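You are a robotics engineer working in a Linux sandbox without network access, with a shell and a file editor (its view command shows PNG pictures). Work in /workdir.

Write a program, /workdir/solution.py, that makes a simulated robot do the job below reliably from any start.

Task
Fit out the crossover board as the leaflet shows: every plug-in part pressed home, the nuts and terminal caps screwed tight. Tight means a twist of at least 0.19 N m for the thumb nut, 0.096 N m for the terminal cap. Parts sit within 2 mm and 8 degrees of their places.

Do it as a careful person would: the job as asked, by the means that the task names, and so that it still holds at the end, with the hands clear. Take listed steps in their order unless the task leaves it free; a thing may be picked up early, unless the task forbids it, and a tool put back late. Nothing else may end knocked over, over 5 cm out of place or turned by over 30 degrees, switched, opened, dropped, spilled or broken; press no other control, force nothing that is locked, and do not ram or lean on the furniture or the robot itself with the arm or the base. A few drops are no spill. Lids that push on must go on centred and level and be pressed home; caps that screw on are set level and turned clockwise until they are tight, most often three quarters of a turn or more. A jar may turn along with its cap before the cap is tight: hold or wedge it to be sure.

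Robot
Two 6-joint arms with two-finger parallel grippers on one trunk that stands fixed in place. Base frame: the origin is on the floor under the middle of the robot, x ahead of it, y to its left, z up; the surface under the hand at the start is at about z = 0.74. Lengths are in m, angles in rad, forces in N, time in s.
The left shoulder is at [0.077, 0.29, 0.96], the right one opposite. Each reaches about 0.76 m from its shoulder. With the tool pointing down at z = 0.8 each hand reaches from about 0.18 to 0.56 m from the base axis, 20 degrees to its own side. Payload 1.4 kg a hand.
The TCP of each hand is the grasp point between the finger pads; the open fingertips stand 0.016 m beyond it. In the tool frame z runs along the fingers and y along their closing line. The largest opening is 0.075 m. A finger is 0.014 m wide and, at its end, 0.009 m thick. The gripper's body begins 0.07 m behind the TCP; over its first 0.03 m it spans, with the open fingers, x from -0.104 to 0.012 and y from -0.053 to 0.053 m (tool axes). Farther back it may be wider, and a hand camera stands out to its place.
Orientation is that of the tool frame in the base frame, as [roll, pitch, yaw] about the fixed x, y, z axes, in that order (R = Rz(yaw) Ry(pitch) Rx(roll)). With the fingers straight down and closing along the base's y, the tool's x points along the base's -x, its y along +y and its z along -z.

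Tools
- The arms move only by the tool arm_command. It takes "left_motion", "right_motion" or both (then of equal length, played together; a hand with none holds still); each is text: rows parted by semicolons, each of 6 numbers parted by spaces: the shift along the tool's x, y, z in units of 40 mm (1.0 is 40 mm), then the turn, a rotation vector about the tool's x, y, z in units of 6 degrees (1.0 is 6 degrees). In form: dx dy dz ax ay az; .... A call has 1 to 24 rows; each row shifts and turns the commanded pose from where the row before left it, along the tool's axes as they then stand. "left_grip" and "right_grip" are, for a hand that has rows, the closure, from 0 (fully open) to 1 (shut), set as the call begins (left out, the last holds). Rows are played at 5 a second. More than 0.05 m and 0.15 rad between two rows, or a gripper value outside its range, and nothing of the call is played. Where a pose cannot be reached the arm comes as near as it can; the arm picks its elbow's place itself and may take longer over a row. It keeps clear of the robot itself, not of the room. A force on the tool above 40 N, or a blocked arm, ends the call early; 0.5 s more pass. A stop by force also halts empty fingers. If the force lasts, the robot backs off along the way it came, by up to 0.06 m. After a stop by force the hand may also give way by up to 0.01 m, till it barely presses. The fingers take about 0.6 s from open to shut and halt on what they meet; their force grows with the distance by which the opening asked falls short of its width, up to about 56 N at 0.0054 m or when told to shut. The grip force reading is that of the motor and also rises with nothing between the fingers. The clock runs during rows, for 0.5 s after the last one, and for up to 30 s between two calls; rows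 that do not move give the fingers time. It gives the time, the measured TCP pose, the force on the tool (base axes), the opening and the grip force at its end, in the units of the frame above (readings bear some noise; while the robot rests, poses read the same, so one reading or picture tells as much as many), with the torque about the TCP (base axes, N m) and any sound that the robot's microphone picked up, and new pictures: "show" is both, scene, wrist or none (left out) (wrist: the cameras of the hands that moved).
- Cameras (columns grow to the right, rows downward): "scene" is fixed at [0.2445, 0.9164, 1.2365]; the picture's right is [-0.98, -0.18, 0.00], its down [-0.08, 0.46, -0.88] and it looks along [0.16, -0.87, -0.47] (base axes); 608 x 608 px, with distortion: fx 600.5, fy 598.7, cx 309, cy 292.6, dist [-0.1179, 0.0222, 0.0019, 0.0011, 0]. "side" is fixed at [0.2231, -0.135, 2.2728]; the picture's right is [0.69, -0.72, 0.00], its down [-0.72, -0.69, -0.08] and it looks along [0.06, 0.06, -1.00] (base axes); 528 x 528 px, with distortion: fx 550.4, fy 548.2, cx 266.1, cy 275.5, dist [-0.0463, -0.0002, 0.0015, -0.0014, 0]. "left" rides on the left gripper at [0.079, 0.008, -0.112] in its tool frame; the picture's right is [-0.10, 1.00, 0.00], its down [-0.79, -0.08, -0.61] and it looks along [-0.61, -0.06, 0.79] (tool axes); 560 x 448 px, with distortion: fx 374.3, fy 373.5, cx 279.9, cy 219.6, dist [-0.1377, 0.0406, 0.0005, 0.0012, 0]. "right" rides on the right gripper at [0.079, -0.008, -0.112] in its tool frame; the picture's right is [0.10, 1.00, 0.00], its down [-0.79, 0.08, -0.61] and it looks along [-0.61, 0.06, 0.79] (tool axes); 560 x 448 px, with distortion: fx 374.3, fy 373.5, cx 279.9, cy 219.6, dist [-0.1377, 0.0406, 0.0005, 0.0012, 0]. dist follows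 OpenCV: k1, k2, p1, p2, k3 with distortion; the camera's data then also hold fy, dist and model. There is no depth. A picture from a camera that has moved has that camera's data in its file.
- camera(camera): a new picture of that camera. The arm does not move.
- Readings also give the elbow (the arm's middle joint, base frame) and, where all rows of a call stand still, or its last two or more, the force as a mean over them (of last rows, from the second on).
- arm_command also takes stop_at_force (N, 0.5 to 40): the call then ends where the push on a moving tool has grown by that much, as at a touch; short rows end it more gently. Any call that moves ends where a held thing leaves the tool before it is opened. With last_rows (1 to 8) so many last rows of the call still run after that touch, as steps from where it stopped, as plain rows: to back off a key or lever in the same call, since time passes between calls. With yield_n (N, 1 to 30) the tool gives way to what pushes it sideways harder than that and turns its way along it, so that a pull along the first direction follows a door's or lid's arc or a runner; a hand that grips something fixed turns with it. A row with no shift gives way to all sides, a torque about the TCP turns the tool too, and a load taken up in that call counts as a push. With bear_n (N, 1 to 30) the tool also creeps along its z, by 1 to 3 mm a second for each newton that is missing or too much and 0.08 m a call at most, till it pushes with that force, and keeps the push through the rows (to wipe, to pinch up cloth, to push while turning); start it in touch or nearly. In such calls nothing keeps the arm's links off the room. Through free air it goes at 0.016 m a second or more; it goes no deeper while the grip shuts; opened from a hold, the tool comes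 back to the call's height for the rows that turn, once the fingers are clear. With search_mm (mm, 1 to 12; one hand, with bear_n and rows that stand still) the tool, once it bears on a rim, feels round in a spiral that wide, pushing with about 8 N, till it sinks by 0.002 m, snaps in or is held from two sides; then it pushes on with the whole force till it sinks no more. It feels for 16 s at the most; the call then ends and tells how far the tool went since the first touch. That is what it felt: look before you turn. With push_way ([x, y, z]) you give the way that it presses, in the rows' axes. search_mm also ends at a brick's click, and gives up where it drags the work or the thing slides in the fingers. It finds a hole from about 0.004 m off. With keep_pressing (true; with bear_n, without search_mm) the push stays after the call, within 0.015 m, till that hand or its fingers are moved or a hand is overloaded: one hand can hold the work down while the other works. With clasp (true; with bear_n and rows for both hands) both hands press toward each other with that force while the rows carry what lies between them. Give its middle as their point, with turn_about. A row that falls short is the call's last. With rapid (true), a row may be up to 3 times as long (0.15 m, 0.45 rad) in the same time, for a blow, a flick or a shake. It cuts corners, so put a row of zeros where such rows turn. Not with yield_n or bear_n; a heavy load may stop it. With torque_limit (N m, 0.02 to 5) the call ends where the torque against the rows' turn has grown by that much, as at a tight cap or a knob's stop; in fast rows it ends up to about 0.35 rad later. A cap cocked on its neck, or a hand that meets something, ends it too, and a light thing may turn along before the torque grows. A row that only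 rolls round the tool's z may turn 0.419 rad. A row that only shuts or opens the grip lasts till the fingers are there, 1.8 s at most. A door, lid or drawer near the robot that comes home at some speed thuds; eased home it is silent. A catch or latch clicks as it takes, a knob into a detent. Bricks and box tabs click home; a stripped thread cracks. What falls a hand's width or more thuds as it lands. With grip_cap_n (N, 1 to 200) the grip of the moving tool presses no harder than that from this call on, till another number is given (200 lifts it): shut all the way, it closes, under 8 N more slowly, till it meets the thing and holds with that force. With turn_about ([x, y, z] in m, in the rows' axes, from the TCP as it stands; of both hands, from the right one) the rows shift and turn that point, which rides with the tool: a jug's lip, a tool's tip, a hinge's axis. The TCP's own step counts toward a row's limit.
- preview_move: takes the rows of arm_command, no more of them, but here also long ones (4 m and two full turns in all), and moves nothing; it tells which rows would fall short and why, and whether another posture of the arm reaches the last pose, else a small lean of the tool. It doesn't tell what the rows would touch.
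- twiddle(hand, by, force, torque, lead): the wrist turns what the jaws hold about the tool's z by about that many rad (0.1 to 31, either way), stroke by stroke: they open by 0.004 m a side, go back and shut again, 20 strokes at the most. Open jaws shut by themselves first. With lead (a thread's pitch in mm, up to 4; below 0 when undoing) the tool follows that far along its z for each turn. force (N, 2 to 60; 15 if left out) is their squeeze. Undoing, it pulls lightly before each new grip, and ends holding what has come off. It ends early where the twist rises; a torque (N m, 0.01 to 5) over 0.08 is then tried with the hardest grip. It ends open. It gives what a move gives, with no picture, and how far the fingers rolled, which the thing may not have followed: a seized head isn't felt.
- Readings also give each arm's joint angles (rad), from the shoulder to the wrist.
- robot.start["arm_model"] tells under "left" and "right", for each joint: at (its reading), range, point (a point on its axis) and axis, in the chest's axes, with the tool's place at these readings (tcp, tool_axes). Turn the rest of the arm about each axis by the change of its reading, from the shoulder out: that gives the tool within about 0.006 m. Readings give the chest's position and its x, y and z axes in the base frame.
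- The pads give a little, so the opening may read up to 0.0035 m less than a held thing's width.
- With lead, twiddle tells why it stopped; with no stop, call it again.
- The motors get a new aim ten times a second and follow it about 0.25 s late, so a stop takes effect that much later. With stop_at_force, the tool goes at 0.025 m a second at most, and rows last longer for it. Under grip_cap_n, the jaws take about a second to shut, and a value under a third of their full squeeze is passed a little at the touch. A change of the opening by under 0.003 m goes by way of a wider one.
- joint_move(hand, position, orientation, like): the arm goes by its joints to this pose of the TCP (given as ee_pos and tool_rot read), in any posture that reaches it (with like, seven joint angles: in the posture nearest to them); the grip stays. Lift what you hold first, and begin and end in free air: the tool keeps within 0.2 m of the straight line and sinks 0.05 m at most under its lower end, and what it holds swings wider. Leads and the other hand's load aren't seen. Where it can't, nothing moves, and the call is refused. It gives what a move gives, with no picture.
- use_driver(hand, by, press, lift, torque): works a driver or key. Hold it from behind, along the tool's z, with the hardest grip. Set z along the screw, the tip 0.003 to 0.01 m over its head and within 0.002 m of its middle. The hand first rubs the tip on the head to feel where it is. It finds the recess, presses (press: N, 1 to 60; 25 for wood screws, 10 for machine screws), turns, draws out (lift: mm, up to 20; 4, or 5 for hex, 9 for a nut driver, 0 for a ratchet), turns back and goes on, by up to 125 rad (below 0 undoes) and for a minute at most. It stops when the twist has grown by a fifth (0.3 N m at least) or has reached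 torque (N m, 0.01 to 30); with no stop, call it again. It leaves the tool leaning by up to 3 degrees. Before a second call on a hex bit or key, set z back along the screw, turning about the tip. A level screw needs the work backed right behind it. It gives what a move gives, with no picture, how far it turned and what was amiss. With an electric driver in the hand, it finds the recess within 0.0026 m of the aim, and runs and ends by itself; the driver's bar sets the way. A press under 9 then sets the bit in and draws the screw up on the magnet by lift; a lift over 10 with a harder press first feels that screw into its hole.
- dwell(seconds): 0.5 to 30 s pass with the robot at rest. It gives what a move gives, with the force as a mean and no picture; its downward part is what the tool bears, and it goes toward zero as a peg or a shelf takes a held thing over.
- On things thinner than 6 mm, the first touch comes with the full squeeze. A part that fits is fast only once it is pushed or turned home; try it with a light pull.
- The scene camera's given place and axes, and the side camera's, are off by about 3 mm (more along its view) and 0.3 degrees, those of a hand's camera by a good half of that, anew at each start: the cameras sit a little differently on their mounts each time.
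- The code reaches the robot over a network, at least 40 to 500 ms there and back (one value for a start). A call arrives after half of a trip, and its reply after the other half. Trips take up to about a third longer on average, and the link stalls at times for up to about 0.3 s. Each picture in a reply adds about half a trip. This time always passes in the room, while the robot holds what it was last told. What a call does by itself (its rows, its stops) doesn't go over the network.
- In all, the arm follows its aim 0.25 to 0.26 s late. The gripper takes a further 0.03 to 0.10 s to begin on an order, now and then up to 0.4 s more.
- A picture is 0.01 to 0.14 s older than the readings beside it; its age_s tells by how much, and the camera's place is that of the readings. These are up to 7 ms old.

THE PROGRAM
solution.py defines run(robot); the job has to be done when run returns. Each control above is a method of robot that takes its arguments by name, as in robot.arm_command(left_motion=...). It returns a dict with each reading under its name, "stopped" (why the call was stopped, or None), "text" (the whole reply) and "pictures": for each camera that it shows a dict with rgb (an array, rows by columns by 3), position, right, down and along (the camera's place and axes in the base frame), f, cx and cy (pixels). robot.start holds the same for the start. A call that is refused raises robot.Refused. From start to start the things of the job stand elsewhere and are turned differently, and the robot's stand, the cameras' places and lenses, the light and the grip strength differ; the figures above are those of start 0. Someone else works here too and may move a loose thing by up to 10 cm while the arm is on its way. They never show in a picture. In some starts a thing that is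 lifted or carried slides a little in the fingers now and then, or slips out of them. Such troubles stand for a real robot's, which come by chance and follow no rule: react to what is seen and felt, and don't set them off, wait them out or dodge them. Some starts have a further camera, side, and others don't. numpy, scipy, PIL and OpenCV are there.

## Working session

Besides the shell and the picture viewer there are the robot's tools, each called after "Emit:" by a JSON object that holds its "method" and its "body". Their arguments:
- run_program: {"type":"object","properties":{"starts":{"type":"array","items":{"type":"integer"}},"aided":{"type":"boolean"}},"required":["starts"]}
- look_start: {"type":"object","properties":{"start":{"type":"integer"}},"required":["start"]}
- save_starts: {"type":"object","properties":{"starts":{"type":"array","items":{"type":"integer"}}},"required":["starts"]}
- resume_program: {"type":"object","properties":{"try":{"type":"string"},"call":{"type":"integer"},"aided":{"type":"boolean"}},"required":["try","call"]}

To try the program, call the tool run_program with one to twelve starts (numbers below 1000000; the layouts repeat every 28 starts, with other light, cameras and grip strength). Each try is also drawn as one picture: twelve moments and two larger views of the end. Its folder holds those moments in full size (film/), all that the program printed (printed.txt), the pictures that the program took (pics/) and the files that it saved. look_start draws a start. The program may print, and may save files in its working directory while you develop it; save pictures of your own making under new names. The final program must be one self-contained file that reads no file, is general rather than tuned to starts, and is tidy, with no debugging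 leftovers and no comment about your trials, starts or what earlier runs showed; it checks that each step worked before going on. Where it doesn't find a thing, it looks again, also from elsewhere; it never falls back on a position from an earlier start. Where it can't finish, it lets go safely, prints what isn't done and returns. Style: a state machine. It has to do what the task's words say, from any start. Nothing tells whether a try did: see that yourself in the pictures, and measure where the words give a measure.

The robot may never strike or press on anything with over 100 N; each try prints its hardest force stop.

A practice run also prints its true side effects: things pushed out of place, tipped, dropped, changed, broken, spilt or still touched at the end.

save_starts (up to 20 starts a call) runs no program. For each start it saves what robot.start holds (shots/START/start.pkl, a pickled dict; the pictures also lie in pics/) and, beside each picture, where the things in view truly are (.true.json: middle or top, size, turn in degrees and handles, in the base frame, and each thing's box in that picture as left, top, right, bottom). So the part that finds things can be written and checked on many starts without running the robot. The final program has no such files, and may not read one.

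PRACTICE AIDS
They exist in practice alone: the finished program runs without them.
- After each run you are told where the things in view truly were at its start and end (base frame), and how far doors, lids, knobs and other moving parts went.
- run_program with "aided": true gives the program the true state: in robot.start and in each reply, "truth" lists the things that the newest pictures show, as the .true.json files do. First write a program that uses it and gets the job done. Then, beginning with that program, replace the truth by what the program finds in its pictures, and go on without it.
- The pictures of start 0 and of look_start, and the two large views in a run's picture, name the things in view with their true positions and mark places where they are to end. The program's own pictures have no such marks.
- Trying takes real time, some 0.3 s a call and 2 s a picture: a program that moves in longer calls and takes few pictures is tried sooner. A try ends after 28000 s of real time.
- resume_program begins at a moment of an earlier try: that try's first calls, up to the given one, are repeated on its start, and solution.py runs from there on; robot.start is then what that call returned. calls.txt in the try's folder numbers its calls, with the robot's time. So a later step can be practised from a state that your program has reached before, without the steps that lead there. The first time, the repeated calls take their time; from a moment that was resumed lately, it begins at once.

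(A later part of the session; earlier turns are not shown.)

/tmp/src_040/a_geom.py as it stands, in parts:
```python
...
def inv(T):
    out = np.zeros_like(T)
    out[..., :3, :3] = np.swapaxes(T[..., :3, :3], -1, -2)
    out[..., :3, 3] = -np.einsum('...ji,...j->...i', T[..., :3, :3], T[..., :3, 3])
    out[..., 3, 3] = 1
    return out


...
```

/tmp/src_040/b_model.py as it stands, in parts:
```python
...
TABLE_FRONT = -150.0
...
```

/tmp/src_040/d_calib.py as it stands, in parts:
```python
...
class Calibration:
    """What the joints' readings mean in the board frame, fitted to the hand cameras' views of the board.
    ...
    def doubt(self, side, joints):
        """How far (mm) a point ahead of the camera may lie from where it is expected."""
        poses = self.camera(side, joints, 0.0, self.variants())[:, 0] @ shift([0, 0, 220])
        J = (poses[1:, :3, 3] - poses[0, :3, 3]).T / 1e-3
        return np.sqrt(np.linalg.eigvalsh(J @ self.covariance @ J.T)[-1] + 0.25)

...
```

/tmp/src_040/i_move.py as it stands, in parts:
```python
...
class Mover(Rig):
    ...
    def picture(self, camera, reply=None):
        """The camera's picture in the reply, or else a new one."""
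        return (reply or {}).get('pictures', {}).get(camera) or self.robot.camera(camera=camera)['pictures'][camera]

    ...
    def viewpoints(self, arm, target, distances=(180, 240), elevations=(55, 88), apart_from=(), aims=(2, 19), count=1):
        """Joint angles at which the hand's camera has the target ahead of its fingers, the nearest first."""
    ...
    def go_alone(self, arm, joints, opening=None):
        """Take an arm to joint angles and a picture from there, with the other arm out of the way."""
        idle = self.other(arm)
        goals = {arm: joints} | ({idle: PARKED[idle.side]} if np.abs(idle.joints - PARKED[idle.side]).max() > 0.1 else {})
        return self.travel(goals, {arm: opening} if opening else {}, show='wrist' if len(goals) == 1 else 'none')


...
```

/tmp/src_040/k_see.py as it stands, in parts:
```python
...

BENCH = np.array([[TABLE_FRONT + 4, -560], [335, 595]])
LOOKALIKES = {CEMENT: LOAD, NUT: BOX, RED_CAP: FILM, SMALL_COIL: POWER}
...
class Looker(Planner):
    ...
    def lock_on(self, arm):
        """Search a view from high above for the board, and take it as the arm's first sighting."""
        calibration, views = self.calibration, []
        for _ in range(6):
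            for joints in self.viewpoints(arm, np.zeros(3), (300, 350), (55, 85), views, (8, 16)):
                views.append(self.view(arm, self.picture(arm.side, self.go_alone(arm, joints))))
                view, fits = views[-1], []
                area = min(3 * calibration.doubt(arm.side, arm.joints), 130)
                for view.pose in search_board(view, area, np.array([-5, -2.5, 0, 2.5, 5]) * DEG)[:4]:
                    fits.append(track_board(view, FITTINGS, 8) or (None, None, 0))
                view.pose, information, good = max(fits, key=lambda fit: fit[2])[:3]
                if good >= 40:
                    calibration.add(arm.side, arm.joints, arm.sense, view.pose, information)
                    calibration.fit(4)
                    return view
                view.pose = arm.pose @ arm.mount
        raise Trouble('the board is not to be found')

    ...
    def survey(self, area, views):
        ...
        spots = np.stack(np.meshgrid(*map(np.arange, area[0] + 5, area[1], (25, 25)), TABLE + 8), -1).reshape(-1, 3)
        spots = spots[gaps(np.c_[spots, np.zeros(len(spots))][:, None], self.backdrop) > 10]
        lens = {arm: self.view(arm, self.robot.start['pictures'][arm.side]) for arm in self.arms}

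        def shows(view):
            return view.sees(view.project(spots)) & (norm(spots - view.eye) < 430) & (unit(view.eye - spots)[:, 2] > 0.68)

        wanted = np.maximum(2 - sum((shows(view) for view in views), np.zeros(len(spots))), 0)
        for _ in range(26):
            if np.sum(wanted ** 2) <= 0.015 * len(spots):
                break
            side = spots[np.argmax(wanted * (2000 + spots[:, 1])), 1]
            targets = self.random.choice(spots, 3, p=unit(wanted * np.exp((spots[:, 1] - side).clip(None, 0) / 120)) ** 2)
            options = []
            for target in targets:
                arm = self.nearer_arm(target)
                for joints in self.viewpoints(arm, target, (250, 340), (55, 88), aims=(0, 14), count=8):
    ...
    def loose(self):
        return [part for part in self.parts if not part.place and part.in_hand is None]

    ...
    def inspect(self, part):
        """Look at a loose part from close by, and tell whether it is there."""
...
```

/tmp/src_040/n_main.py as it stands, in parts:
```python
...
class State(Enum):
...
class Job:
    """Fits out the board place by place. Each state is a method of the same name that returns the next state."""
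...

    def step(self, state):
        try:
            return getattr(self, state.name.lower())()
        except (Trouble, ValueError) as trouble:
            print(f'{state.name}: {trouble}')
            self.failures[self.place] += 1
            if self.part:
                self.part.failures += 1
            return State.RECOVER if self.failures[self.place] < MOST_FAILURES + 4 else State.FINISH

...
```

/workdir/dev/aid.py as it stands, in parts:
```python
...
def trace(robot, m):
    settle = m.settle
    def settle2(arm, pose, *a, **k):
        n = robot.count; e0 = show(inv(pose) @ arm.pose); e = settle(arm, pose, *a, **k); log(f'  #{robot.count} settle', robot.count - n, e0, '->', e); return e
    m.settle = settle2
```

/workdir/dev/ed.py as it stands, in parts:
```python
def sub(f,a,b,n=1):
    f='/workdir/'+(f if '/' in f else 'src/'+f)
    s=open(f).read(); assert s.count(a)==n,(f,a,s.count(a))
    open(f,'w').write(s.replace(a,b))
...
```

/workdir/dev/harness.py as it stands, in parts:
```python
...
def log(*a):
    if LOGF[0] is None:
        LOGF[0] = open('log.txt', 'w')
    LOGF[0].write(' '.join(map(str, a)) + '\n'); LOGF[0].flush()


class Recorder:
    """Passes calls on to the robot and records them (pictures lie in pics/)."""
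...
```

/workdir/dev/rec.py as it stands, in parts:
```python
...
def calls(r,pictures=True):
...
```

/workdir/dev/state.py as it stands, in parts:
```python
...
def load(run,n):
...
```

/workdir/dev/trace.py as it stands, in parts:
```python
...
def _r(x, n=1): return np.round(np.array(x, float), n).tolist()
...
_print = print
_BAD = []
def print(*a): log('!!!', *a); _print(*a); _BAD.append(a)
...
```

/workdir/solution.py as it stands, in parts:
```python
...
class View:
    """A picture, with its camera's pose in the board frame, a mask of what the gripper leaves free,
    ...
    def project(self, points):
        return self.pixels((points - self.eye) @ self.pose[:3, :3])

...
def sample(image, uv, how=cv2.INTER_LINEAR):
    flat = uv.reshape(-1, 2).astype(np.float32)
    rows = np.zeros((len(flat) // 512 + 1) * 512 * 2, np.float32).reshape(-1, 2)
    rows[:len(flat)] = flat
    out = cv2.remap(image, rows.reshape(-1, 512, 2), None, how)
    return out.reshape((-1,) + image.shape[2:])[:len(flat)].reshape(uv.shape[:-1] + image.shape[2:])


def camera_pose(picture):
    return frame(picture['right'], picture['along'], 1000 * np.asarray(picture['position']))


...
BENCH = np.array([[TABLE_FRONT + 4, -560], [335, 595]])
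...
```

```bash
cd /workdir; ls runs/040_start151; head -30 runs/040_start151/log.txt | cut -c1-200; cat dev/trace.py | head -70
```

```text
calls.pkl
calls.txt
film
film.png
fits.pkl
log.txt
pics
printed.txt
solution.py
#0 t0 cpu0 FIND_BOARD 
#14 t30 cpu2 SURVEY 
    stock 38 [('thumb ', [25.0, -175.0], 2.6), ('box ca', [192.0, 320.0], 2.6), ('tweete', [109.0, 248.0], 2.5), ('small ', [127.0, -363.0], 2.5), ('link p', [171.0, 263.0], 2.5), ('power ', [-110.0, 
#52 t117 cpu14 LOCATE large coil
    measure large coil 2 True [-49.5, -314.6, -2.6] up [0.01, 0.0, 1.0] score 1.07  oriented
#55 t133 cpu15 PICK 
    pick right closing [0.97, 0.26, 0.0] z [0.13, -0.48, -0.87] at [-1.5, 5.6, 10.1] down -0.87
    refit #56 0.76 [-0.4, 0.8, -0.2, -0.2, 0.1, -0.0]
    settle #63 [-1.7, -0.1, -0.4]
    took #68 right [56.0, 56.0] 54.1
    refit #69 0.73 [0.4, -1.1, 0.5, 2.4, 0.6, -0.0]
      hold 0.68   [-0.1, 0.1, -0.2, 0.2, -0.0, -0.0] TRUE [0.0, -0.1, 0.5] yaw 62 tilt 1 vs 0
#69 t154 cpu15 DECIDE 
#69 t154 cpu15 FIT 
    refit #71 0.67 [0.3, -0.1, -0.4, -2.2, -0.4, 0.0]
      hold 0.77   [0.0, -0.0, 0.0, 0.2, 0.0, -0.0] TRUE [0.4, 0.1, -0.2] yaw 62 tilt 1 vs 1
    hover right learned True trim [-0.3, 0.4, 0.1, -0.0, -0.0, -0.0] tool z [0.34, 0.35, -0.87]
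    touch #72 aim [0.0, 0.0, 0.0] got [-0.4, 0.5, -0.1] z 25.8 TRUE [-0.4, -0.6, 0.1] yaw 63 tilt 0 vs 0
    touch #73 aim [-0.4, 0.5, -0.1] got [-0.3, 0.4, 0.1] z 10.1 TRUE [-0.4, -0.7, -0.2] yaw 63 tilt 0 vs 0
    touch #74 aim [-0.3, 0.4, 0.1] got [-0.0, 0.4, 0.1] z -0.1 TRUE [0.7, -0.0, 0.1] yaw 63 tilt 0 vs 0
    release right off [-0.4, -0.2, -0.1] tool x [-0.61, -0.62, -0.5] z [0.35, 0.36, -0.86]
    seen large  True 1 0.78 0.88 [-0.1, 0.0, -0.3] h 0.0 TRUE [0.4, -0.2, -0.1] yaw 63 tilt 0 vs 0
#77 t176 cpu16 LOCATE medium coil
    measure medium coil 2 True [-20.9, -428.0, -5.5] up [-0.01, 0.0, 1.0] score 1.17 rough oriented
    measure medium coil 3 True [-21.2, -427.9, -5.8] up [-0.03, -0.01, 1.0] score 1.16  oriented
#81 t185 cpu16 PICK 
    pick right closing [-0.87, 0.5, -0.0] z [-0.03, -0.05, -1.0] at [0.4, 0.6, 12.0] down -1.0
    refit #82 0.7 [0.5, -0.4, 0.0, 0.2, -0.1, -0.0]
    took #90 right [44.0, 44.0] 42.3
    refit #91 0.79 [0.4, 0.7, 0.3, 3.8, -2.3, -0.0]
def _wrap(cls, name, after=None, before=None):
    old = getattr(cls, name)
    def new(self, *a, **k):
        note = before(self, *a, **k) if before else None
        out = old(self, *a, **k)
        if after: after(self, out, note, *a, **k)
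        return out
    setattr(cls, name, new)
def _at(m): return f'#{m.robot.count}'
def _r(x, n=1): return np.round(np.array(x, float), n).tolist()
def _step(j, state):
    log(f'{_at(j.rig)} t{getattr(j.rig, "clock", 0):.0f} cpu{time.process_time():.0f} {state.name}', j.place.kind.name if j.place and state.name in ('LOCATE', 'TIGHTEN', 'SEARCH') else '') if state.name != 'CHOOSE' else 0
_wrap(Job, 'step', before=_step)
def _call(m, out, note, *a, **k):
    m.clock = out['clock']; m.reply = out
    x = [l.strip() for l in out['text'].splitlines() if 'heard' in l or 'out of reach' in l]
    if x or (out['stopped'] and 'torque grew' not in out['stopped']): log('   ', _at(m), x, out['stopped'] or '')
_wrap(Rig, 'call', _call)
_wrap(Looker, 'take_stock', lambda m, o, n, area, v: log('    stock', len(v), [(p.kind.name[:6], _r(p.pose[:2, 3], 0), _r(p.score)) for p in m.loose() if np.all((p.pose[:2, 3] > area[0]) & (p.pose[:2, 3] < area[1]))]))
_wrap(Looker, 'measure', lambda m, o, n, p, v, l: log('    measure', p.kind.name, len(v), o, _r(p.pose[:3, 3]), 'up', _r(p.pose[2, :3], 2), 'score', _r(p.score - 1, 2), 'rough' * bool(p.rough), 'oriented' * bool(p.oriented)))
_refit, _RIG, _FITS = refit, [], open('fits.pkl', 'wb')
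_wrap(Rig, '__init__', lambda m, *a: _RIG.append(m))
def refit(kind, view, pose, spread, solids=()):
    o = _refit(kind, view, pose, spread, solids); m = _RIG[0]; arm = m.holder
    log('    refit', _at(m), _r(o[1], 2), _r(show(inv(pose) @ o[0])))
    base = m.calibration.arms['base']
    T = sorted([t for t in m.robot.last.get('truth') or [] if t['name'] == kind.name], key=lambda t: norm(apply(base, 1000 * np.array(t['centre'])) - pose[:3, 3]))
    pickle.dump(dict(n=m.robot.count, kind=kind.name, seq=getattr(view, 'seq', None), lens=dict(f=view.focal[0], fy=view.focal[1], cx=view.centre[0], cy=view.centre[1], dist=view.dist), view=view.pose, free=np.packbits(view.free), hands=[(h.pose, h.opening) for h in view.hands], prior=pose, spread=spread, post=o[0], support=o[1], tool=arm and arm.pose, own=bool(arm) and norm(view.eye - (arm.pose @ arm.mount)[:3, 3]) < 3, truth=T[0] if T else None, base=base, solids=[(s.pose, s.half, s.round) for s in solids]), _FITS); _FITS.flush()
    return o
_roll = roll_evidence
def roll_evidence(view, pose, rolls):
    o = _roll(view, pose, rolls)
    log('      roll', None if o is None else (_r(o.max(), 2), np.argmax(o) / 2, _true(_RIG[0], CAN, pose @ rolls[np.argmax(o)])))
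    return o
_wrap(Handler, 'pick_up', before=lambda m, arm, p, g: log('    pick', arm.side, 'closing', _r(g[:3, 1], 2), 'z', _r(g[:3, 2], 2), 'at', _r(g[:3, 3]), 'down', _r((p.pose @ g)[2, 2], 2)))
_wrap(Handler, 'take', lambda m, o, n, arm, p, w, *a: log('    took', _at(m), arm.side, _r(w), _r(arm.opening)))
_wrap(Handler, 'hand_over', before=lambda m, arm, g: log('    pass', 'closing', _r(g[:3, 1], 2), 'z', _r(g[:3, 2], 2), 'at', _r(g[:3, 3])))
_wrap(Handler, 'examine', lambda m, o, n, arm: log('    examined', _r(show(inv(n) @ arm.load.in_hand))), lambda m, arm: arm.load.in_hand)
_wrap(Handler, 'lay_aside', lambda m, o, n, *a: log('    laid', _r(n.pose[:3, 3])), lambda m, arm: arm.load)
def _settle(m, o, n, arm, pose):
    if norm(o) > 1.5: log('    settle', _at(m), _r(o))
_wrap(Rig, 'settle', _settle)
def _true(m, kind, pose):
    T = m.robot.last.get('truth') or []
    base = m.calibration.arms['base']
    middle = apply(pose, np.array([0, 0, -4.0 * bool(kind.pitch)]))
    T = [(apply(base, 1000 * np.array(t['centre'])) - middle, t) for t in T if t['name'] == kind.name]
    if not T: return ''
    d, t = min(T, key=lambda e: norm(e[0]))
    yaw = wrap(t['yaw'] + np.arctan2(base[1, 0], base[0, 0]) / DEG - np.arctan2(pose[1, 1], pose[0, 1]) / DEG, 180)
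    return f"TRUE {_r(d)} yaw {yaw:.0f} tilt {t['tilt']} vs {np.arccos(np.clip(pose[2, 2], -1, 1)) / DEG:.0f}"
def _td(m, o, n, arm, pose, spot, *a):
    off, z = m.offset(arm, pose); log('    touch', _at(m), 'aim', _r(spot * [1, 1, 57.3]), 'got', _r(off * [1, 1, 57.3]), 'z', _r(z), _true(m, arm.load.kind, arm.pose @ arm.load.in_hand))
_fp, _LAST = fit_part, [0]
def fit_part(*a, **k):
    o = _fp(*a, **k)
    if 'radii' in k: _LAST[0] = o[1]
    return o
def _ch(m, o, n, arm, view, *a, **k):
    log('      hold', _r(_LAST[0], 2), 'MOVED' * bool(o), 'UNSTEADY' * (not arm.load.steady), _r(show(arm.load.in_hand @ inv(n) if 0 else inv(n) @ arm.load.in_hand)), _true(m, arm.load.kind, arm.pose @ arm.load.in_hand))
_wrap(Handler, 'check_hold', _ch, lambda m, arm, *a, **k: arm.load.in_hand.copy())
_te = top_evidence
def top_evidence(kind, views, poses, solids=()):
    o = _te(kind, views, poses, solids)
    if kind is not CAN and (len(views) == 1 or kind.torque) and _RIG[0].robot.count > 1 and sys._getframe(2).f_code.co_name != 'sight': log('      top', _r(o))
    return o
def _vw(m, o, n, arm, picture): o.seq = picture.get('seq')
_wrap(Rig, 'view', _vw)
_wrap(Rig, 'anchor', before=lambda m, arm: arm.adrift and log('    anchor', _at(m), arm.side, _r(arm.slack * 1e3, 0)))
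def _rp(m, o, n, paths, *a, **k):
```

```bash
cd /workdir; cat > dev/lay.py <<'E'
import glob,pickle,re,numpy as np,ast
seen={}
for d in sorted(glob.glob('runs/03[4-9]_start*')+glob.glob('runs/040_start*'))[::-1]:
    s=int(d.split('start')[1])
    if s%28 in seen: continue
    try: f=open(d+'/calls.pkl','rb')
    except: continue
    last={};
    while True:
        try: n,a,r=pickle.load(f)
        except EOFError: break
        if isinstance(r,dict):
            for t in r.get('truth') or []: last[t['name']]=t
    if 'large coil' not in last: continue
    L=np.array(last['large coil']['centre'])*1000;S=np.array(last['small coil']['centre'])*1000
    yaw=np.degrees(np.arctan2(-(L-S)[0],(L-S)[1]))
    line=[l for l in open(d+'/log.txt') if l.startswith('    stock')][0]
    P=np.array([p[1] for p in ast.literal_eval(line.split(' ',6)[6])])
    seen[s%28]=(s,(L[:2]-[55,105]).round(),round(yaw,1),len(P),P.min(0),P.max(0))
for k in sorted(seen): print(k,*seen[k])
E
python dev/lay.py
```

```text
0 140 [400. -30.] -0.4 18 [-126. -488.] [220. 502.]
1 141 [450.  20.] 0.4 18 [-104. -438.] [229. 487.]
2 142 [500. -30.] -0.4 18 [-143. -477.] [202. 536.]
3 143 [400. -30.] -0.0 18 [-127. -354.] [241. 552.]
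4 144 [449. -80.] 0.4 18 [-138. -448.] [171. 430.]
5 145 [449. -80.] -0.0 18 [-129. -519.] [172. 512.]
6 146 [400. -81.] -0.0 18 [-135. -451.] [304. 496.]
7 147 [499.  20.] 0.4 18 [-125. -444.] [210. 494.]
8 148 [449. -30.] 0.7 18 [-132. -447.] [225. 589.]
9 149 [350.  69.] -0.4 18 [-138. -472.] [187. 530.]
10 150 [350. 120.] -0.0 18 [-100. -495.] [160. 532.]
11 151 [400. -30.] -0.4 18 [-136. -426.] [232. 527.]
12 152 [400. -31.] -0.0 18 [-141. -391.] [219. 541.]
13 153 [399.  20.] 0.4 18 [-129. -507.] [157. 368.]
14 154 [350.  19.] -0.4 18 [-128. -499.] [172. 481.]
15 155 [400.  69.] -0.4 18 [-122. -477.] [273. 438.]
16 156 [449. 120.] 0.4 18 [-130. -380.] [184. 500.]
17 157 [450. -30.] -0.0 18 [-106. -393.] [204. 494.]
18 158 [500.  70.] -0.0 18 [-128. -447.] [201. 526.]
19 159 [400.  69.] -0.0 18 [-122. -418.] [171. 457.]
20 160 [449.  70.] 0.4 18 [-122. -397.] [243. 517.]
21 161 [401. -80.] -0.4 18 [-139. -453.] [202. 506.]
22 162 [400. -80.] -0.0 18 [-103. -537.] [237. 538.]
23 163 [350.  70.] -0.4 18 [-134. -430.] [200. 507.]
24 136 [400.  21.] -0.0 18 [-127. -524.] [168. 437.]
25 137 [399.  70.] 0.4 18 [-133. -411.] [185. 496.]
26 138 [349. -30.] 0.4 18 [-114. -472.] [134. 548.]
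27 139 [450.  20.] -0.0 18 [-122. -421.] [170. 478.]
```

```bash
cd /workdir; python - <<'E'
import cv2,numpy as np,pickle,os,sys
sys.path.insert(0,'.')
import solution as S
ims=[]
B={8:(449,-30),10:(350,120),22:(400,-80),6:(400,-81),16:(449,120),9:(350,69),2:(500,-30),5:(449,-80),26:(349,-30)}
for s,(bx,by) in B.items():
    st=pickle.load(open(f'shots/{s}/start.pkl','rb'))
    if 'side' not in st['pictures']: continue
    p=st['pictures']['side'];v=S.View(p,S.camera_pose(p))
    x,y=np.meshgrid(np.arange(-300,600,3.),np.arange(-950,950,3.),indexing='ij')
    g=np.stack([x+bx,y+by,0*x+740],-1)
    im=S.sample(v.rgb,v.project(g))[...,::-1].copy()
    a=lambda X,Y:(int((Y+950)/3),int((X+300)/3))
    cv2.rectangle(im,a(*S.BENCH[0]),a(*S.BENCH[1]),(0,0,255),1)
    cv2.putText(im,str(s),(3,14),0,0.5,(0,255,255),1);ims.append(im)
ims=ims[:6];ims+=[0*ims[0]]*(len(ims)%2)
cv2.imwrite('dev/t.png',np.vstack([np.hstack(ims[i:i+2]) for i in range(0,len(ims),2)]))
E
```

```text
(no output)
```

View /workdir/dev/t.png

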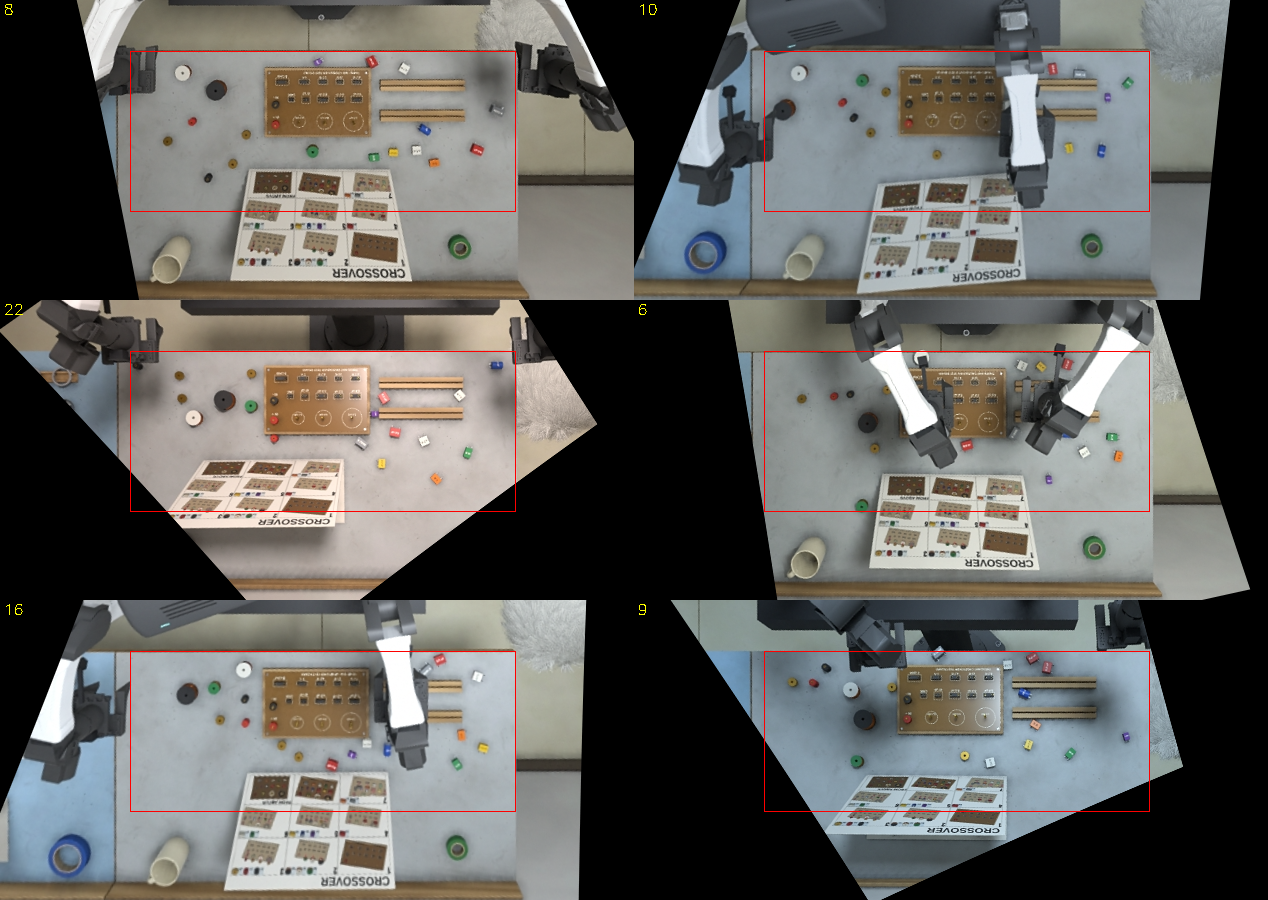

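```bash
cd /workdir; sed -n 70,140p dev/trace.py; python - <<'E'
import sys;sys.path.insert(0,'dev')
from ed import sub
import inspect;print(inspect.getsource(sub))
E
grep -h "^    stock" runs/040_start*/log.txt runs/039_start*/log.txt| awk '{print $2}' | sort -n | uniq -c | tr '\n' ';'
```

```text
def _rp(m, o, n, paths, *a, **k):
    for arm, path in paths.items():
        miss = norm((forward(arm.joints) - forward(path[-1]))[:3, 3])
        if miss > 6: log('    short', _at(m), arm.side, _r(miss), _r(arm.slack * 1e3, 0))
_wrap(Mover, 'run_paths', _rp)
_wrap(Fitter, 'touch_down', _td)
def _ph(m, o, n, arm, pose):
    off, z = m.offset(arm, pose); log('      press', o, _r(off * [1, 1, 57.3]), 'z', _r(z), _true(m, arm.load.kind, arm.pose @ arm.load.in_hand))
_wrap(Fitter, 'press_home', _ph)
def _lg(m, arm):
    pl = min(PLACES, key=lambda p: norm(p.pose[:3, 3] - (arm.pose @ arm.load.in_hand)[:3, 3]))
    log('    release', arm.side, 'off', _r((arm.pose @ arm.load.in_hand)[:3, 3] - pl.pose[:3, 3]), 'tool x', _r(arm.pose[:3, 0], 2), 'z', _r(arm.pose[:3, 2], 2))
_wrap(Handler, 'let_go', before=_lg)
def _sw(m, o, n, arm, pose, grasp, a, b, **k):
    if o['stopped'] or (b < a and (k.get('push') or k.get('speed'))): log('    swing', _at(m), arm.side, _r((a - b) / DEG), 'got', _r(m.swung(arm, pose, grasp) / DEG), 'z', _r(pose[2, 3]), 'tilt', _r(grasp[2, 2], 2), 'op', _r(arm.opening), 'stopped' * bool(o['stopped']))
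_wrap(Fitter, 'swing', _sw)
def _wr(m, o, n, arm, pose, grasp, span, torque): log('      wrench', _at(m), o, _r(torque, 2))
_wrap(Fitter, 'wrench', _wr)
def _seen(m, o, n, part, views):
    solids = BOARD + m.things(part)
    pose, s, _ = fit_part(part.kind, views, part.pose, spread_along(np.eye(4), [1, 1, 3], [1, 1, 2]), solids)
    log('    seen', part.kind.name[:6], o, len(views), _r(s, 2), _r(likeness(part.kind, pose, views, solids), 2), _r(pose[:3, 3] - part.pose[:3, 3]), 'h', _r(part.pose[2, 3] - part.place.pose[2, 3]), _true(m, part.kind, part.pose))
_wrap(Looker, 'is_seated', _seen)
def _hover(m, o, n, arm, view, solids): m.learned = o
_wrap(Rig, 'learn', _hover)
_wrap(Fitter, 'find_way_in', before=lambda m, arm, place, pose: log('    hover', arm.side, 'learned', m.learned, 'trim', _r(show(arm.trim)), 'tool z', _r(arm.pose[:3, 2], 2)))
def show(T): v = untwist(T); return np.r_[v[:3], v[3:] / DEG]
_print = print
_BAD = []
def print(*a): log('!!!', *a); _print(*a); _BAD.append(a)
_jstep = Job.step
def _limited(j, state):
    if (len(_BAD) > 11 or j.rig.robot.count > 1400) and state is not State.FINISH:
        log('ABORT'); _print('ABORT'); return State.END
    return _jstep(j, state)
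Job.step = _limited
def run(robot):
    job = Job(Recorder(robot))
    try: job.run()
    except Exception: log(traceback.format_exc()); _print('CRASH')
    import resource; log('end', job.rig.robot.count, job.rig.clock, time.process_time(), resource.getrusage(resource.RUSAGE_SELF).ru_maxrss // 1024, 'MB')
def sub(f,a,b,n=1):
    f='/workdir/'+(f if '/' in f else 'src/'+f)
    s=open(f).read(); assert s.count(a)==n,(f,a,s.count(a))
    open(f,'w').write(s.replace(a,b))

      1 4;      3 5;      2 6;      6 7;      2 8;      1 9;      4 26;      2 35;      4 36;      4 37;     14 38;
```

```bash
cd /workdir; python - <<'E'
import sys;sys.path.insert(0,'dev')
from ed import sub
sub('k_see.py','BENCH = np.array([[TABLE_FRONT + 4, -560], [335, 595]])','BENCH = np.array([[TABLE_FRONT + 4, -590], [350, 595]])')
sub('k_see.py','''        """Search a view from high above for the board, and take it as the arm's first sighting."""
        calibration, views = self.calibration, []
        for _ in range(6):
            for joints in self.viewpoints(arm, np.zeros(3), (300, 350), (55, 85), views, (8, 16)):
                views.append(self.view(arm, self.picture(arm.side, self.go_alone(arm, joints))))
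                view, fits = views[-1], []
                area = min(3 * calibration.doubt(arm.side, arm.joints), 130)
''','''        """Search views from high above for the board, farther afield each time, and take it as the arm's first sighting."""
        calibration, views = self.calibration, []
        for attempt in range(8):
            area = min(3 * calibration.doubt(arm.side, arm.joints), 150 + 30 * attempt)
            target = self.random.uniform(-1, 1, 3) * [0.5, 1, 0] * max(area - 150, 0)
            for joints in self.viewpoints(arm, target, (300, 350), (55, 85), views, (8, 16)):
                views.append(self.view(arm, self.picture(arm.side, self.go_alone(arm, joints))))
                view, fits = views[-1], []
''')
sub('k_see.py','for _ in range(26):','for _ in range(30):')
sub('n_main.py','except (Trouble, ValueError) as trouble:','except Exception as trouble:',2)
sub('n_main.py','''    def step(self, state):
''','''    def step(self, state):
        """Whatever goes wrong in a state, the hands are got clear before the next try."""
''')
sub('dev/trace.py',"def print(*a): log('!!!', *a); _print(*a); _BAD.append(a)","""def print(*a):
    log('!!!', *a); _print(*a); _BAD.append(a)
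    if sys.exc_info()[0] and not issubclass(sys.exc_info()[0], Trouble): log(traceback.format_exc()); _print('CRASH')""")
E
cat > dev/shifted.py <<'E'
def run(robot):
    import os
    Calibration.USUAL[:2] += SHIFT
    job = Job(Recorder(robot)); rig = job.rig
    state = State.FIND_BOARD
    while state not in (State.CHOOSE, State.END): state = job.step(state)
    _print('board', _r(inv(rig.calibration.arms['base'])[:3, 3]), 'leaflet', _r(rig.leaflet[:2, 3]), 'parts', len(rig.loose()), 'calls', rig.robot.count)
E
echo "SHIFT = [55, -65]" > dev/shift_a.py; python dev/build.py dev/harness.py dev/trace.py dev/shift_a.py dev/shifted.py; grep -n "def doubt" -A6 src/d_calib.py
```

```text
3143 lines
77:    def doubt(self, side, joints):
78-        """How far (mm) a point ahead of the camera may lie from where it is expected."""
79-        poses = self.camera(side, joints, 0.0, self.variants())[:, 0] @ shift([0, 0, 220])
80-        J = (poses[1:, :3, 3] - poses[0, :3, 3]).T / 1e-3
81-        return np.sqrt(np.linalg.eigvalsh(J @ self.covariance @ J.T)[-1] + 0.25)
82-
83-    def add(self, side, joints, sense, pose, information):
```

Emit:
{"method": "run_program", "body": {"starts": [10,16,9,23], "aided": true}}

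```text
start 10: the program ran to its end; ended at 115 s after 53 calls; force stops 0; side effects: none; picture: runs/041_start10/film.png
truly, at the start (base frame, m): large coil middle [0.374, -0.375, 0.753], turned 108.0 degrees; medium coil middle [0.264, -0.33, 0.751], turned -146.0 degrees; small coil middle [0.288, -0.145, 0.749], turned 31.0 degrees; film capacitor middle [0.253, 0.419, 0.748], turned -171.0 degrees; box capacitor middle [0.49, 0.469, 0.746], turned -170.0 degrees; film capacitor middle [0.258, 0.35, 0.748], turned -106.0 degrees; can capacitor middle [0.493, 0.57, 0.751], turned -99.0 degrees; cement resistor middle [0.511, 0.363, 0.746], turned -85.0 degrees; power resistor middle [0.298, 0.646, 0.746], turned -132.0 degrees; cement resistor middle [0.36, 0.285, 0.755], turned 180.0 degrees; tweeter fuse middle [0.487, 0.304, 0.745], turned 100.0 degrees; link plug middle [0.342, 0.588, 0.746], turned -90.0 degrees; load plug middle [0.263, 0.504, 0.749], turned -93.0 degrees; thumb nut middle [0.444, -0.12, 0.746], turned 36.0 degrees; thumb nut middle [0.323, -0.074, 0.746], turned -22.0 degrees; thumb nut middle [0.51, 0.078, 0.746], turned -45.0 degrees
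truly, at the end (base frame, m): large coil middle [0.374, -0.375, 0.753], turned 108.0 degrees; medium coil middle [0.264, -0.33, 0.751], turned -146.0 degrees; small coil middle [0.288, -0.145, 0.749], turned 31.0 degrees; film capacitor middle [0.253, 0.419, 0.748], turned -171.0 degrees; box capacitor middle [0.49, 0.469, 0.746], turned -170.0 degrees; film capacitor middle [0.258, 0.35, 0.748], turned -106.0 degrees; can capacitor middle [0.493, 0.57, 0.751], turned -99.0 degrees; cement resistor middle [0.511, 0.363, 0.746], turned -85.0 degrees; power resistor middle [0.298, 0.646, 0.746], turned -132.0 degrees; cement resistor middle [0.36, 0.285, 0.755], turned 180.0 degrees; tweeter fuse middle [0.487, 0.304, 0.745], turned 100.0 degrees; link plug middle [0.342, 0.588, 0.746], turned -90.0 degrees; load plug middle [0.263, 0.504, 0.749], turned -93.0 degrees; thumb nut middle [0.444, -0.12, 0.746], turned 36.0 degrees; thumb nut middle [0.323, -0.074, 0.746], turned -22.0 degrees; thumb nut middle [0.51, 0.078, 0.746], turned -45.0 degrees
board [350.2, 120.3, 755.3] leaflet [227.6, -17.2] parts 18 calls 53

start 16: the program ran to its end; ended at 148 s after 62 calls; force stops 0; side effects: none; picture: runs/041_start16/film.png
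truly, at the start (base frame, m): large coil middle [0.421, -0.26, 0.753], turned -76.0 degrees; medium coil middle [0.347, -0.091, 0.751], turned 151.0 degrees; small coil middle [0.403, -0.181, 0.749], turned 161.0 degrees; film capacitor middle [0.63, 0.17, 0.748], turned 70.0 degrees; box capacitor middle [0.588, 0.618, 0.746], turned -106.0 degrees; film capacitor middle [0.324, 0.491, 0.748], turned 113.0 degrees; can capacitor middle [0.591, 0.333, 0.751], turned -93.0 degrees; cement resistor middle [0.372, 0.605, 0.746], turned -20.0 degrees; power resistor middle [0.63, 0.539, 0.746], turned 124.0 degrees; cement resistor middle [0.564, 0.272, 0.751], turned 89.0 degrees; tweeter fuse middle [0.547, 0.558, 0.745], turned 7.0 degrees; link plug middle [0.606, 0.231, 0.746], turned -23.0 degrees; load plug middle [0.349, 0.447, 0.749], turned -48.0 degrees; thumb nut middle [0.61, 0.069, 0.746], turned -145.0 degrees; thumb nut middle [0.501, -0.165, 0.746], turned 142.0 degrees; thumb nut middle [0.576, 0.019, 0.746], turned 105.0 degrees
truly, at the end (base frame, m): large coil middle [0.421, -0.26, 0.753], turned -76.0 degrees; medium coil middle [0.347, -0.091, 0.751], turned 151.0 degrees; small coil middle [0.403, -0.181, 0.749], turned 161.0 degrees; film capacitor middle [0.63, 0.17, 0.748], turned 70.0 degrees; box capacitor middle [0.588, 0.618, 0.746], turned -106.0 degrees; film capacitor middle [0.324, 0.491, 0.748], turned 113.0 degrees; can capacitor middle [0.591, 0.333, 0.751], turned -93.0 degrees; cement resistor middle [0.372, 0.605, 0.746], turned -20.0 degrees; power resistor middle [0.63, 0.539, 0.746], turned 124.0 degrees; cement resistor middle [0.564, 0.272, 0.751], turned 89.0 degrees; tweeter fuse middle [0.547, 0.558, 0.745],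 turned 7.0 degrees; link plug middle [0.606, 0.231, 0.746], turned -23.0 degrees; load plug middle [0.349, 0.447, 0.749], turned -48.0 degrees; thumb nut middle [0.61, 0.069, 0.746], turned -145.0 degrees; thumb nut middle [0.501, -0.165, 0.746], turned 142.0 degrees; thumb nut middle [0.576, 0.019, 0.746], turned 105.0 degrees
board [449.7, 119.9, 755.7] leaflet [216.8, 2.8] parts 18 calls 62

start 9: the program ran to its end; ended at 144 s after 59 calls; force stops 0; side effects: none; picture: runs/041_start9/film.png
truly, at the start (base frame, m): large coil middle [0.412, -0.185, 0.753], turned -46.0 degrees; medium coil middle [0.324, -0.223, 0.751], turned 78.0 degrees; small coil middle [0.534, -0.208, 0.749], turned 29.0 degrees; film capacitor middle [0.23, 0.318, 0.748], turned -59.0 degrees; box capacitor middle [0.484, 0.3, 0.746], turned 160.0 degrees; film capacitor middle [0.256, 0.363, 0.748], turned -13.0 degrees; can capacitor middle [0.334, 0.294, 0.751], turned -23.0 degrees; cement resistor middle [0.539, 0.185, 0.746], turned -167.0 degrees; power resistor middle [0.514, 0.426, 0.746], turned -131.0 degrees; cement resistor middle [0.243, 0.241, 0.746], turned 95.0 degrees; tweeter fuse middle [0.429, 0.322, 0.745], turned -121.0 degrees; link plug middle [0.464, 0.597, 0.746], turned -73.0 degrees; load plug middle [0.215, 0.037, 0.749], turned 130.0 degrees; thumb nut middle [0.313, -0.104, 0.746], turned -146.0 degrees; thumb nut middle [0.298, -0.4, 0.746], turned 172.0 degrees; thumb nut middle [0.518, 0.113, 0.746], turned 165.0 degrees
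truly, at the end (base frame, m): large coil middle [0.412, -0.185, 0.753], turned -46.0 degrees; medium coil middle [0.324, -0.223, 0.751], turned 78.0 degrees; small coil middle [0.534, -0.208, 0.749], turned 29.0 degrees; film capacitor middle [0.23, 0.318, 0.748], turned -59.0 degrees; box capacitor middle [0.484, 0.3, 0.746], turned 160.0 degrees; film capacitor middle [0.256, 0.363, 0.748], turned -13.0 degrees; can capacitor middle [0.334, 0.294, 0.751], turned -23.0 degrees; cement resistor middle [0.539, 0.185, 0.746], turned -167.0 degrees; power resistor middle [0.514, 0.426, 0.746], turned -131.0 degrees; cement resistor middle [0.243, 0.241, 0.746], turned 95.0 degrees; tweeter fuse middle [0.429, 0.322, 0.745], turned -121.0 degrees; link plug middle [0.464, 0.597, 0.746], turned -73.0 degrees; load plug middle [0.215, 0.037, 0.749], turned 130.0 degrees; thumb nut middle [0.313, -0.104, 0.746], turned -146.0 degrees; thumb nut middle [0.298, -0.4, 0.746], turned 172.0 degrees; thumb nut middle [0.518, 0.113, 0.746], turned 165.0 degrees
board [350.0, 70.1, 755.6] leaflet [235.6, -37.2] parts 18 calls 59

start 23: the program ran to its end; ended at 167 s after 66 calls; force stops 0; side effects: none; picture: runs/041_start23/film.png
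truly, at the start (base frame, m): large coil middle [0.463, -0.243, 0.753], turned -3.0 degrees; medium coil middle [0.355, -0.341, 0.751], turned -110.0 degrees; small coil middle [0.222, 0.164, 0.749], turned -2.0 degrees; film capacitor middle [0.445, 0.424, 0.748], turned 54.0 degrees; box capacitor middle [0.215, 0.045, 0.746], turned 170.0 degrees; film capacitor middle [0.289, 0.242, 0.752], turned 178.0 degrees; can capacitor middle [0.397, 0.534, 0.751], turned 29.0 degrees; cement resistor middle [0.249, 0.241, 0.746], turned -162.0 degrees; power resistor middle [0.359, 0.331, 0.746], turned 171.0 degrees; cement resistor middle [0.377, 0.579, 0.746], turned 32.0 degrees; tweeter fuse middle [0.245, 0.436, 0.745], turned -83.0 degrees; link plug middle [0.338, 0.408, 0.746], turned 28.0 degrees; load plug middle [0.256, 0.315, 0.749], turned 139.0 degrees; thumb nut middle [0.549, -0.293, 0.746], turned -156.0 degrees; thumb nut middle [0.255, -0.36, 0.746], turned -52.0 degrees; thumb nut middle [0.226, -0.281, 0.746], turned -119.0 degrees
truly, at the end (base frame, m): large coil middle [0.463, -0.243, 0.753], turned -3.0 degrees; medium coil middle [0.355, -0.341, 0.751], turned -110.0 degrees; small coil middle [0.222, 0.164, 0.749], turned -2.0 degrees; film capacitor middle [0.445, 0.424, 0.748], turned 54.0 degrees; box capacitor middle [0.215, 0.045, 0.746], turned 170.0 degrees; film capacitor middle [0.289, 0.242, 0.752], turned 178.0 degrees; can capacitor middle [0.397, 0.534, 0.751], turned 29.0 degrees; cement resistor middle [0.249, 0.241, 0.746], turned -162.0 degrees; power resistor middle [0.359, 0.331, 0.746], turned 171.0 degrees; cement resistor middle [0.377, 0.579, 0.746], turned 32.0 degrees; tweeter fuse middle [0.245, 0.436, 0.745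], turned -83.0 degrees; link plug middle [0.338, 0.408, 0.746], turned 28.0 degrees; load plug middle [0.256, 0.315, 0.749], turned 139.0 degrees; thumb nut middle [0.549, -0.293, 0.746], turned -156.0 degrees; thumb nut middle [0.255, -0.36, 0.746], turned -52.0 degrees; thumb nut middle [0.226, -0.281, 0.746], turned -119.0 degrees
FIND_BOARD: the board is not to be found
board [350.0, 69.2, 755.2] leaflet [145.2, -12.0] parts 18 calls 66
```

```bash
cd /workdir; head -8 runs/041_start23/log.txt | cut -c1-150; for s in 10 16 9; do sed -n 2p runs/041_start$s/log.txt; done; python - <<'E'
import glob,os,cv2,numpy as np
P=sorted(glob.glob('runs/041_start23/pics/*.png'),key=lambda p:int(os.path.basename(p).split('_')[0]))
P=[p for p in P if not os.path.basename(p).startswith('000')][:12]
ims=[]
for p in P:
    im=cv2.resize(cv2.imread(p),(392,314));cv2.putText(im,os.path.basename(p),(3,14),0,0.5,(0,255,255),1);ims.append(im)
cv2.imwrite('dev/t.png',np.vstack([np.hstack(ims[i:i+4]) for i in range(0,12,4)]))
E
```

```text
#0 t0 cpu0 FIND_BOARD 
!!! FIND_BOARD: the board is not to be found
#10 t31 cpu3 RECOVER 
#11 t33 cpu3 FIND_BOARD 
#29 t80 cpu6 SURVEY 
    stock 35 [('thumb ', [202.0, -363.0], 2.5), ('box ca', [-134.0, -22.0], 2.4), ('power ', [11.0, 269.0], 2.4), ('red te', [51.0, -192.0], 2.4), ('f
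#14 t30 cpu3 SURVEY 
#21 t50 cpu4 SURVEY 
#21 t52 cpu4 SURVEY 
```

View /workdir/dev/t.png

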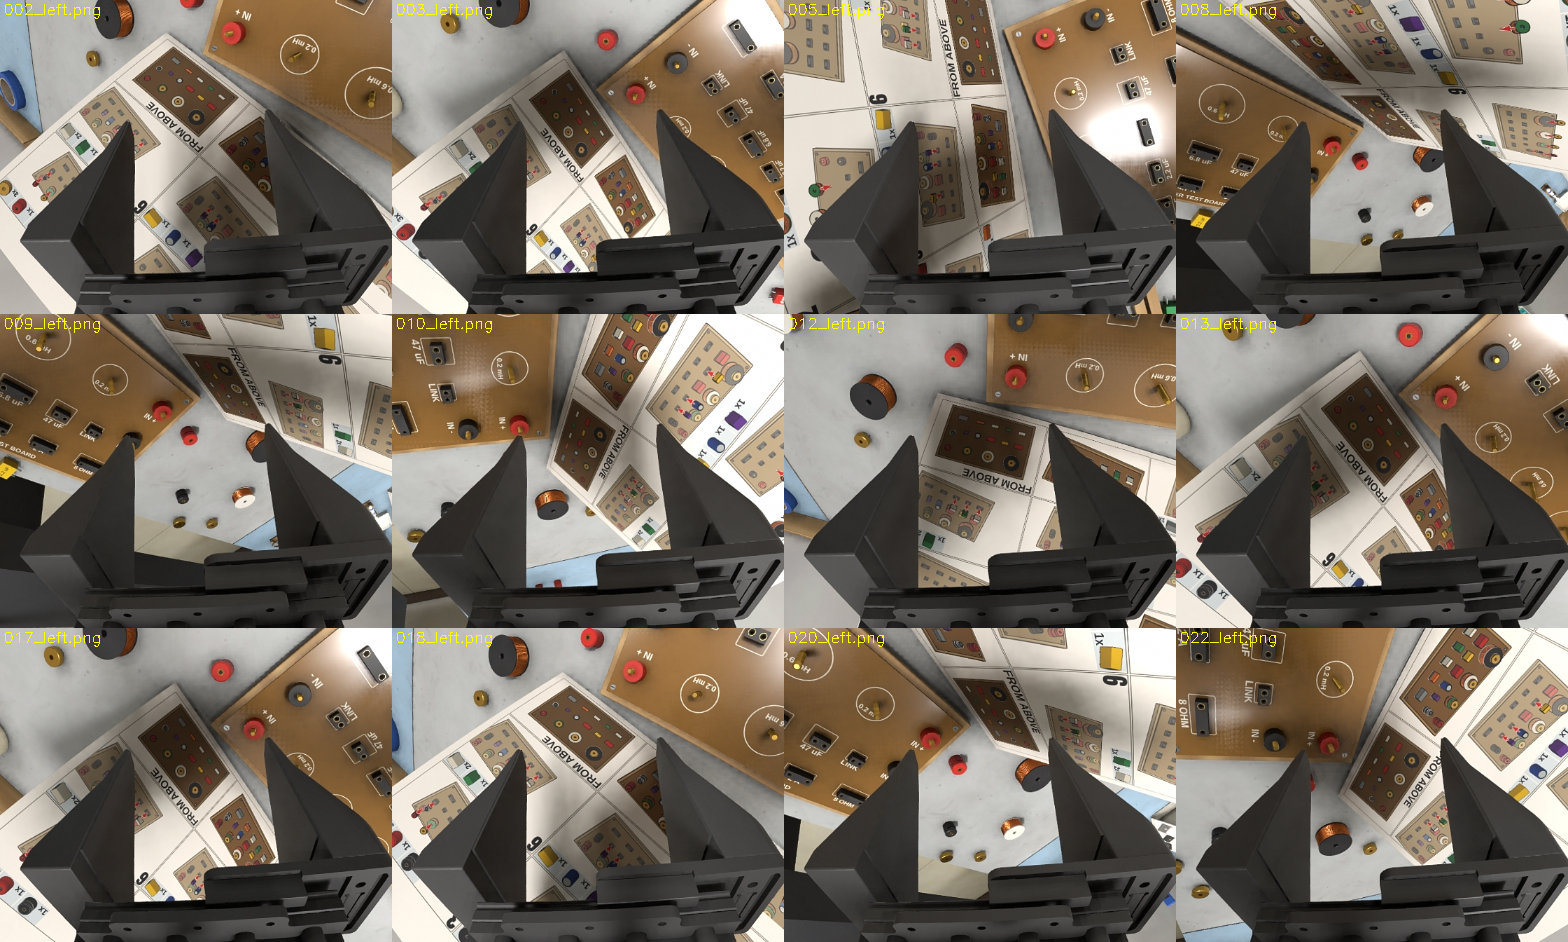

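```bash
cd /workdir; cat dev/rec.py | head -60; cat dev/replay.py | head -60
```

```text
import pickle,glob,cv2,os,numpy as np
def rundir(r):
    g=glob.glob(f'/workdir/runs/{r}');return g[0]
def calls(r,pictures=True):
    d=rundir(r);out=[];f=open(d+'/calls.pkl','rb')
    while True:
        try: out.append(pickle.load(f))
        except EOFError: break
    if pictures:
        files={}
        for p in sorted(glob.glob(d+'/pics/*.png'),key=lambda p:int(os.path.basename(p).split('_')[0])): files.setdefault(p[:-4].rsplit('_',1)[1],[]).append(p)
        for n,a,rep in out:
            if isinstance(rep,dict):
                for k,p in rep['pictures'].items(): p['file']=files[k].pop(0)
    return out
def load(p):
    p=dict(p);p['rgb']=cv2.imread(p['file'])[...,::-1].copy();return p
import sys,os,importlib.util,tempfile
sys.path.insert(0,'/workdir/dev')
from rec import calls,load
import numpy as np
class Done(BaseException): pass
class Replay:
    class Refused(Exception): pass
    def __init__(s,run,upto=None):
        s.C=calls(run);s.n=0;s.upto=upto or len(s.C)-1;s.start=s.full(0)
    def full(s,n):
        r=dict(s.C[n][2]);r['pictures']={k:load(p) for k,p in r['pictures'].items()};return r
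    def __getattr__(s,name):
        def call(**a):
            if s.n>=s.upto: raise Done()
            s.n+=1
            if s.C[s.n][0]!=name: print('DIVERGED at',s.n,s.C[s.n][0],name);raise Done()
            if isinstance(s.C[s.n][2],str): raise s.Refused(s.C[s.n][2])
            return s.full(s.n)
        return call
def module(path):
    spec=importlib.util.spec_from_file_location('sol',path);S=importlib.util.module_from_spec(spec);sys.modules['sol']=S;spec.loader.exec_module(S);return S
def replay(run,upto=None,path=None,prepare=None):
    """Returns the module, the rig, and the views (call number, side, view)."""
    d=f'/workdir/runs/{run}';S=module(path or d+'/solution.py');R=Replay(run,upto);rigs=[];views=[]
    init,view=S.Rig.__init__,S.Rig.view
    def init2(self,*a): rigs.append(self);init(self,*a)
    def view2(self,arm,p): v=view(self,arm,p);v.file=p['file'];views.append((R.n,arm.side,v));return v
    S.Rig.__init__,S.Rig.view=init2,view2
    if prepare: prepare(S,R)
    here=os.getcwd();os.makedirs('/tmp/replay',exist_ok=True);os.chdir('/tmp/replay')
    try: S.run(R)
    except Done: pass
    os.chdir(here);return S,rigs[0],views
```

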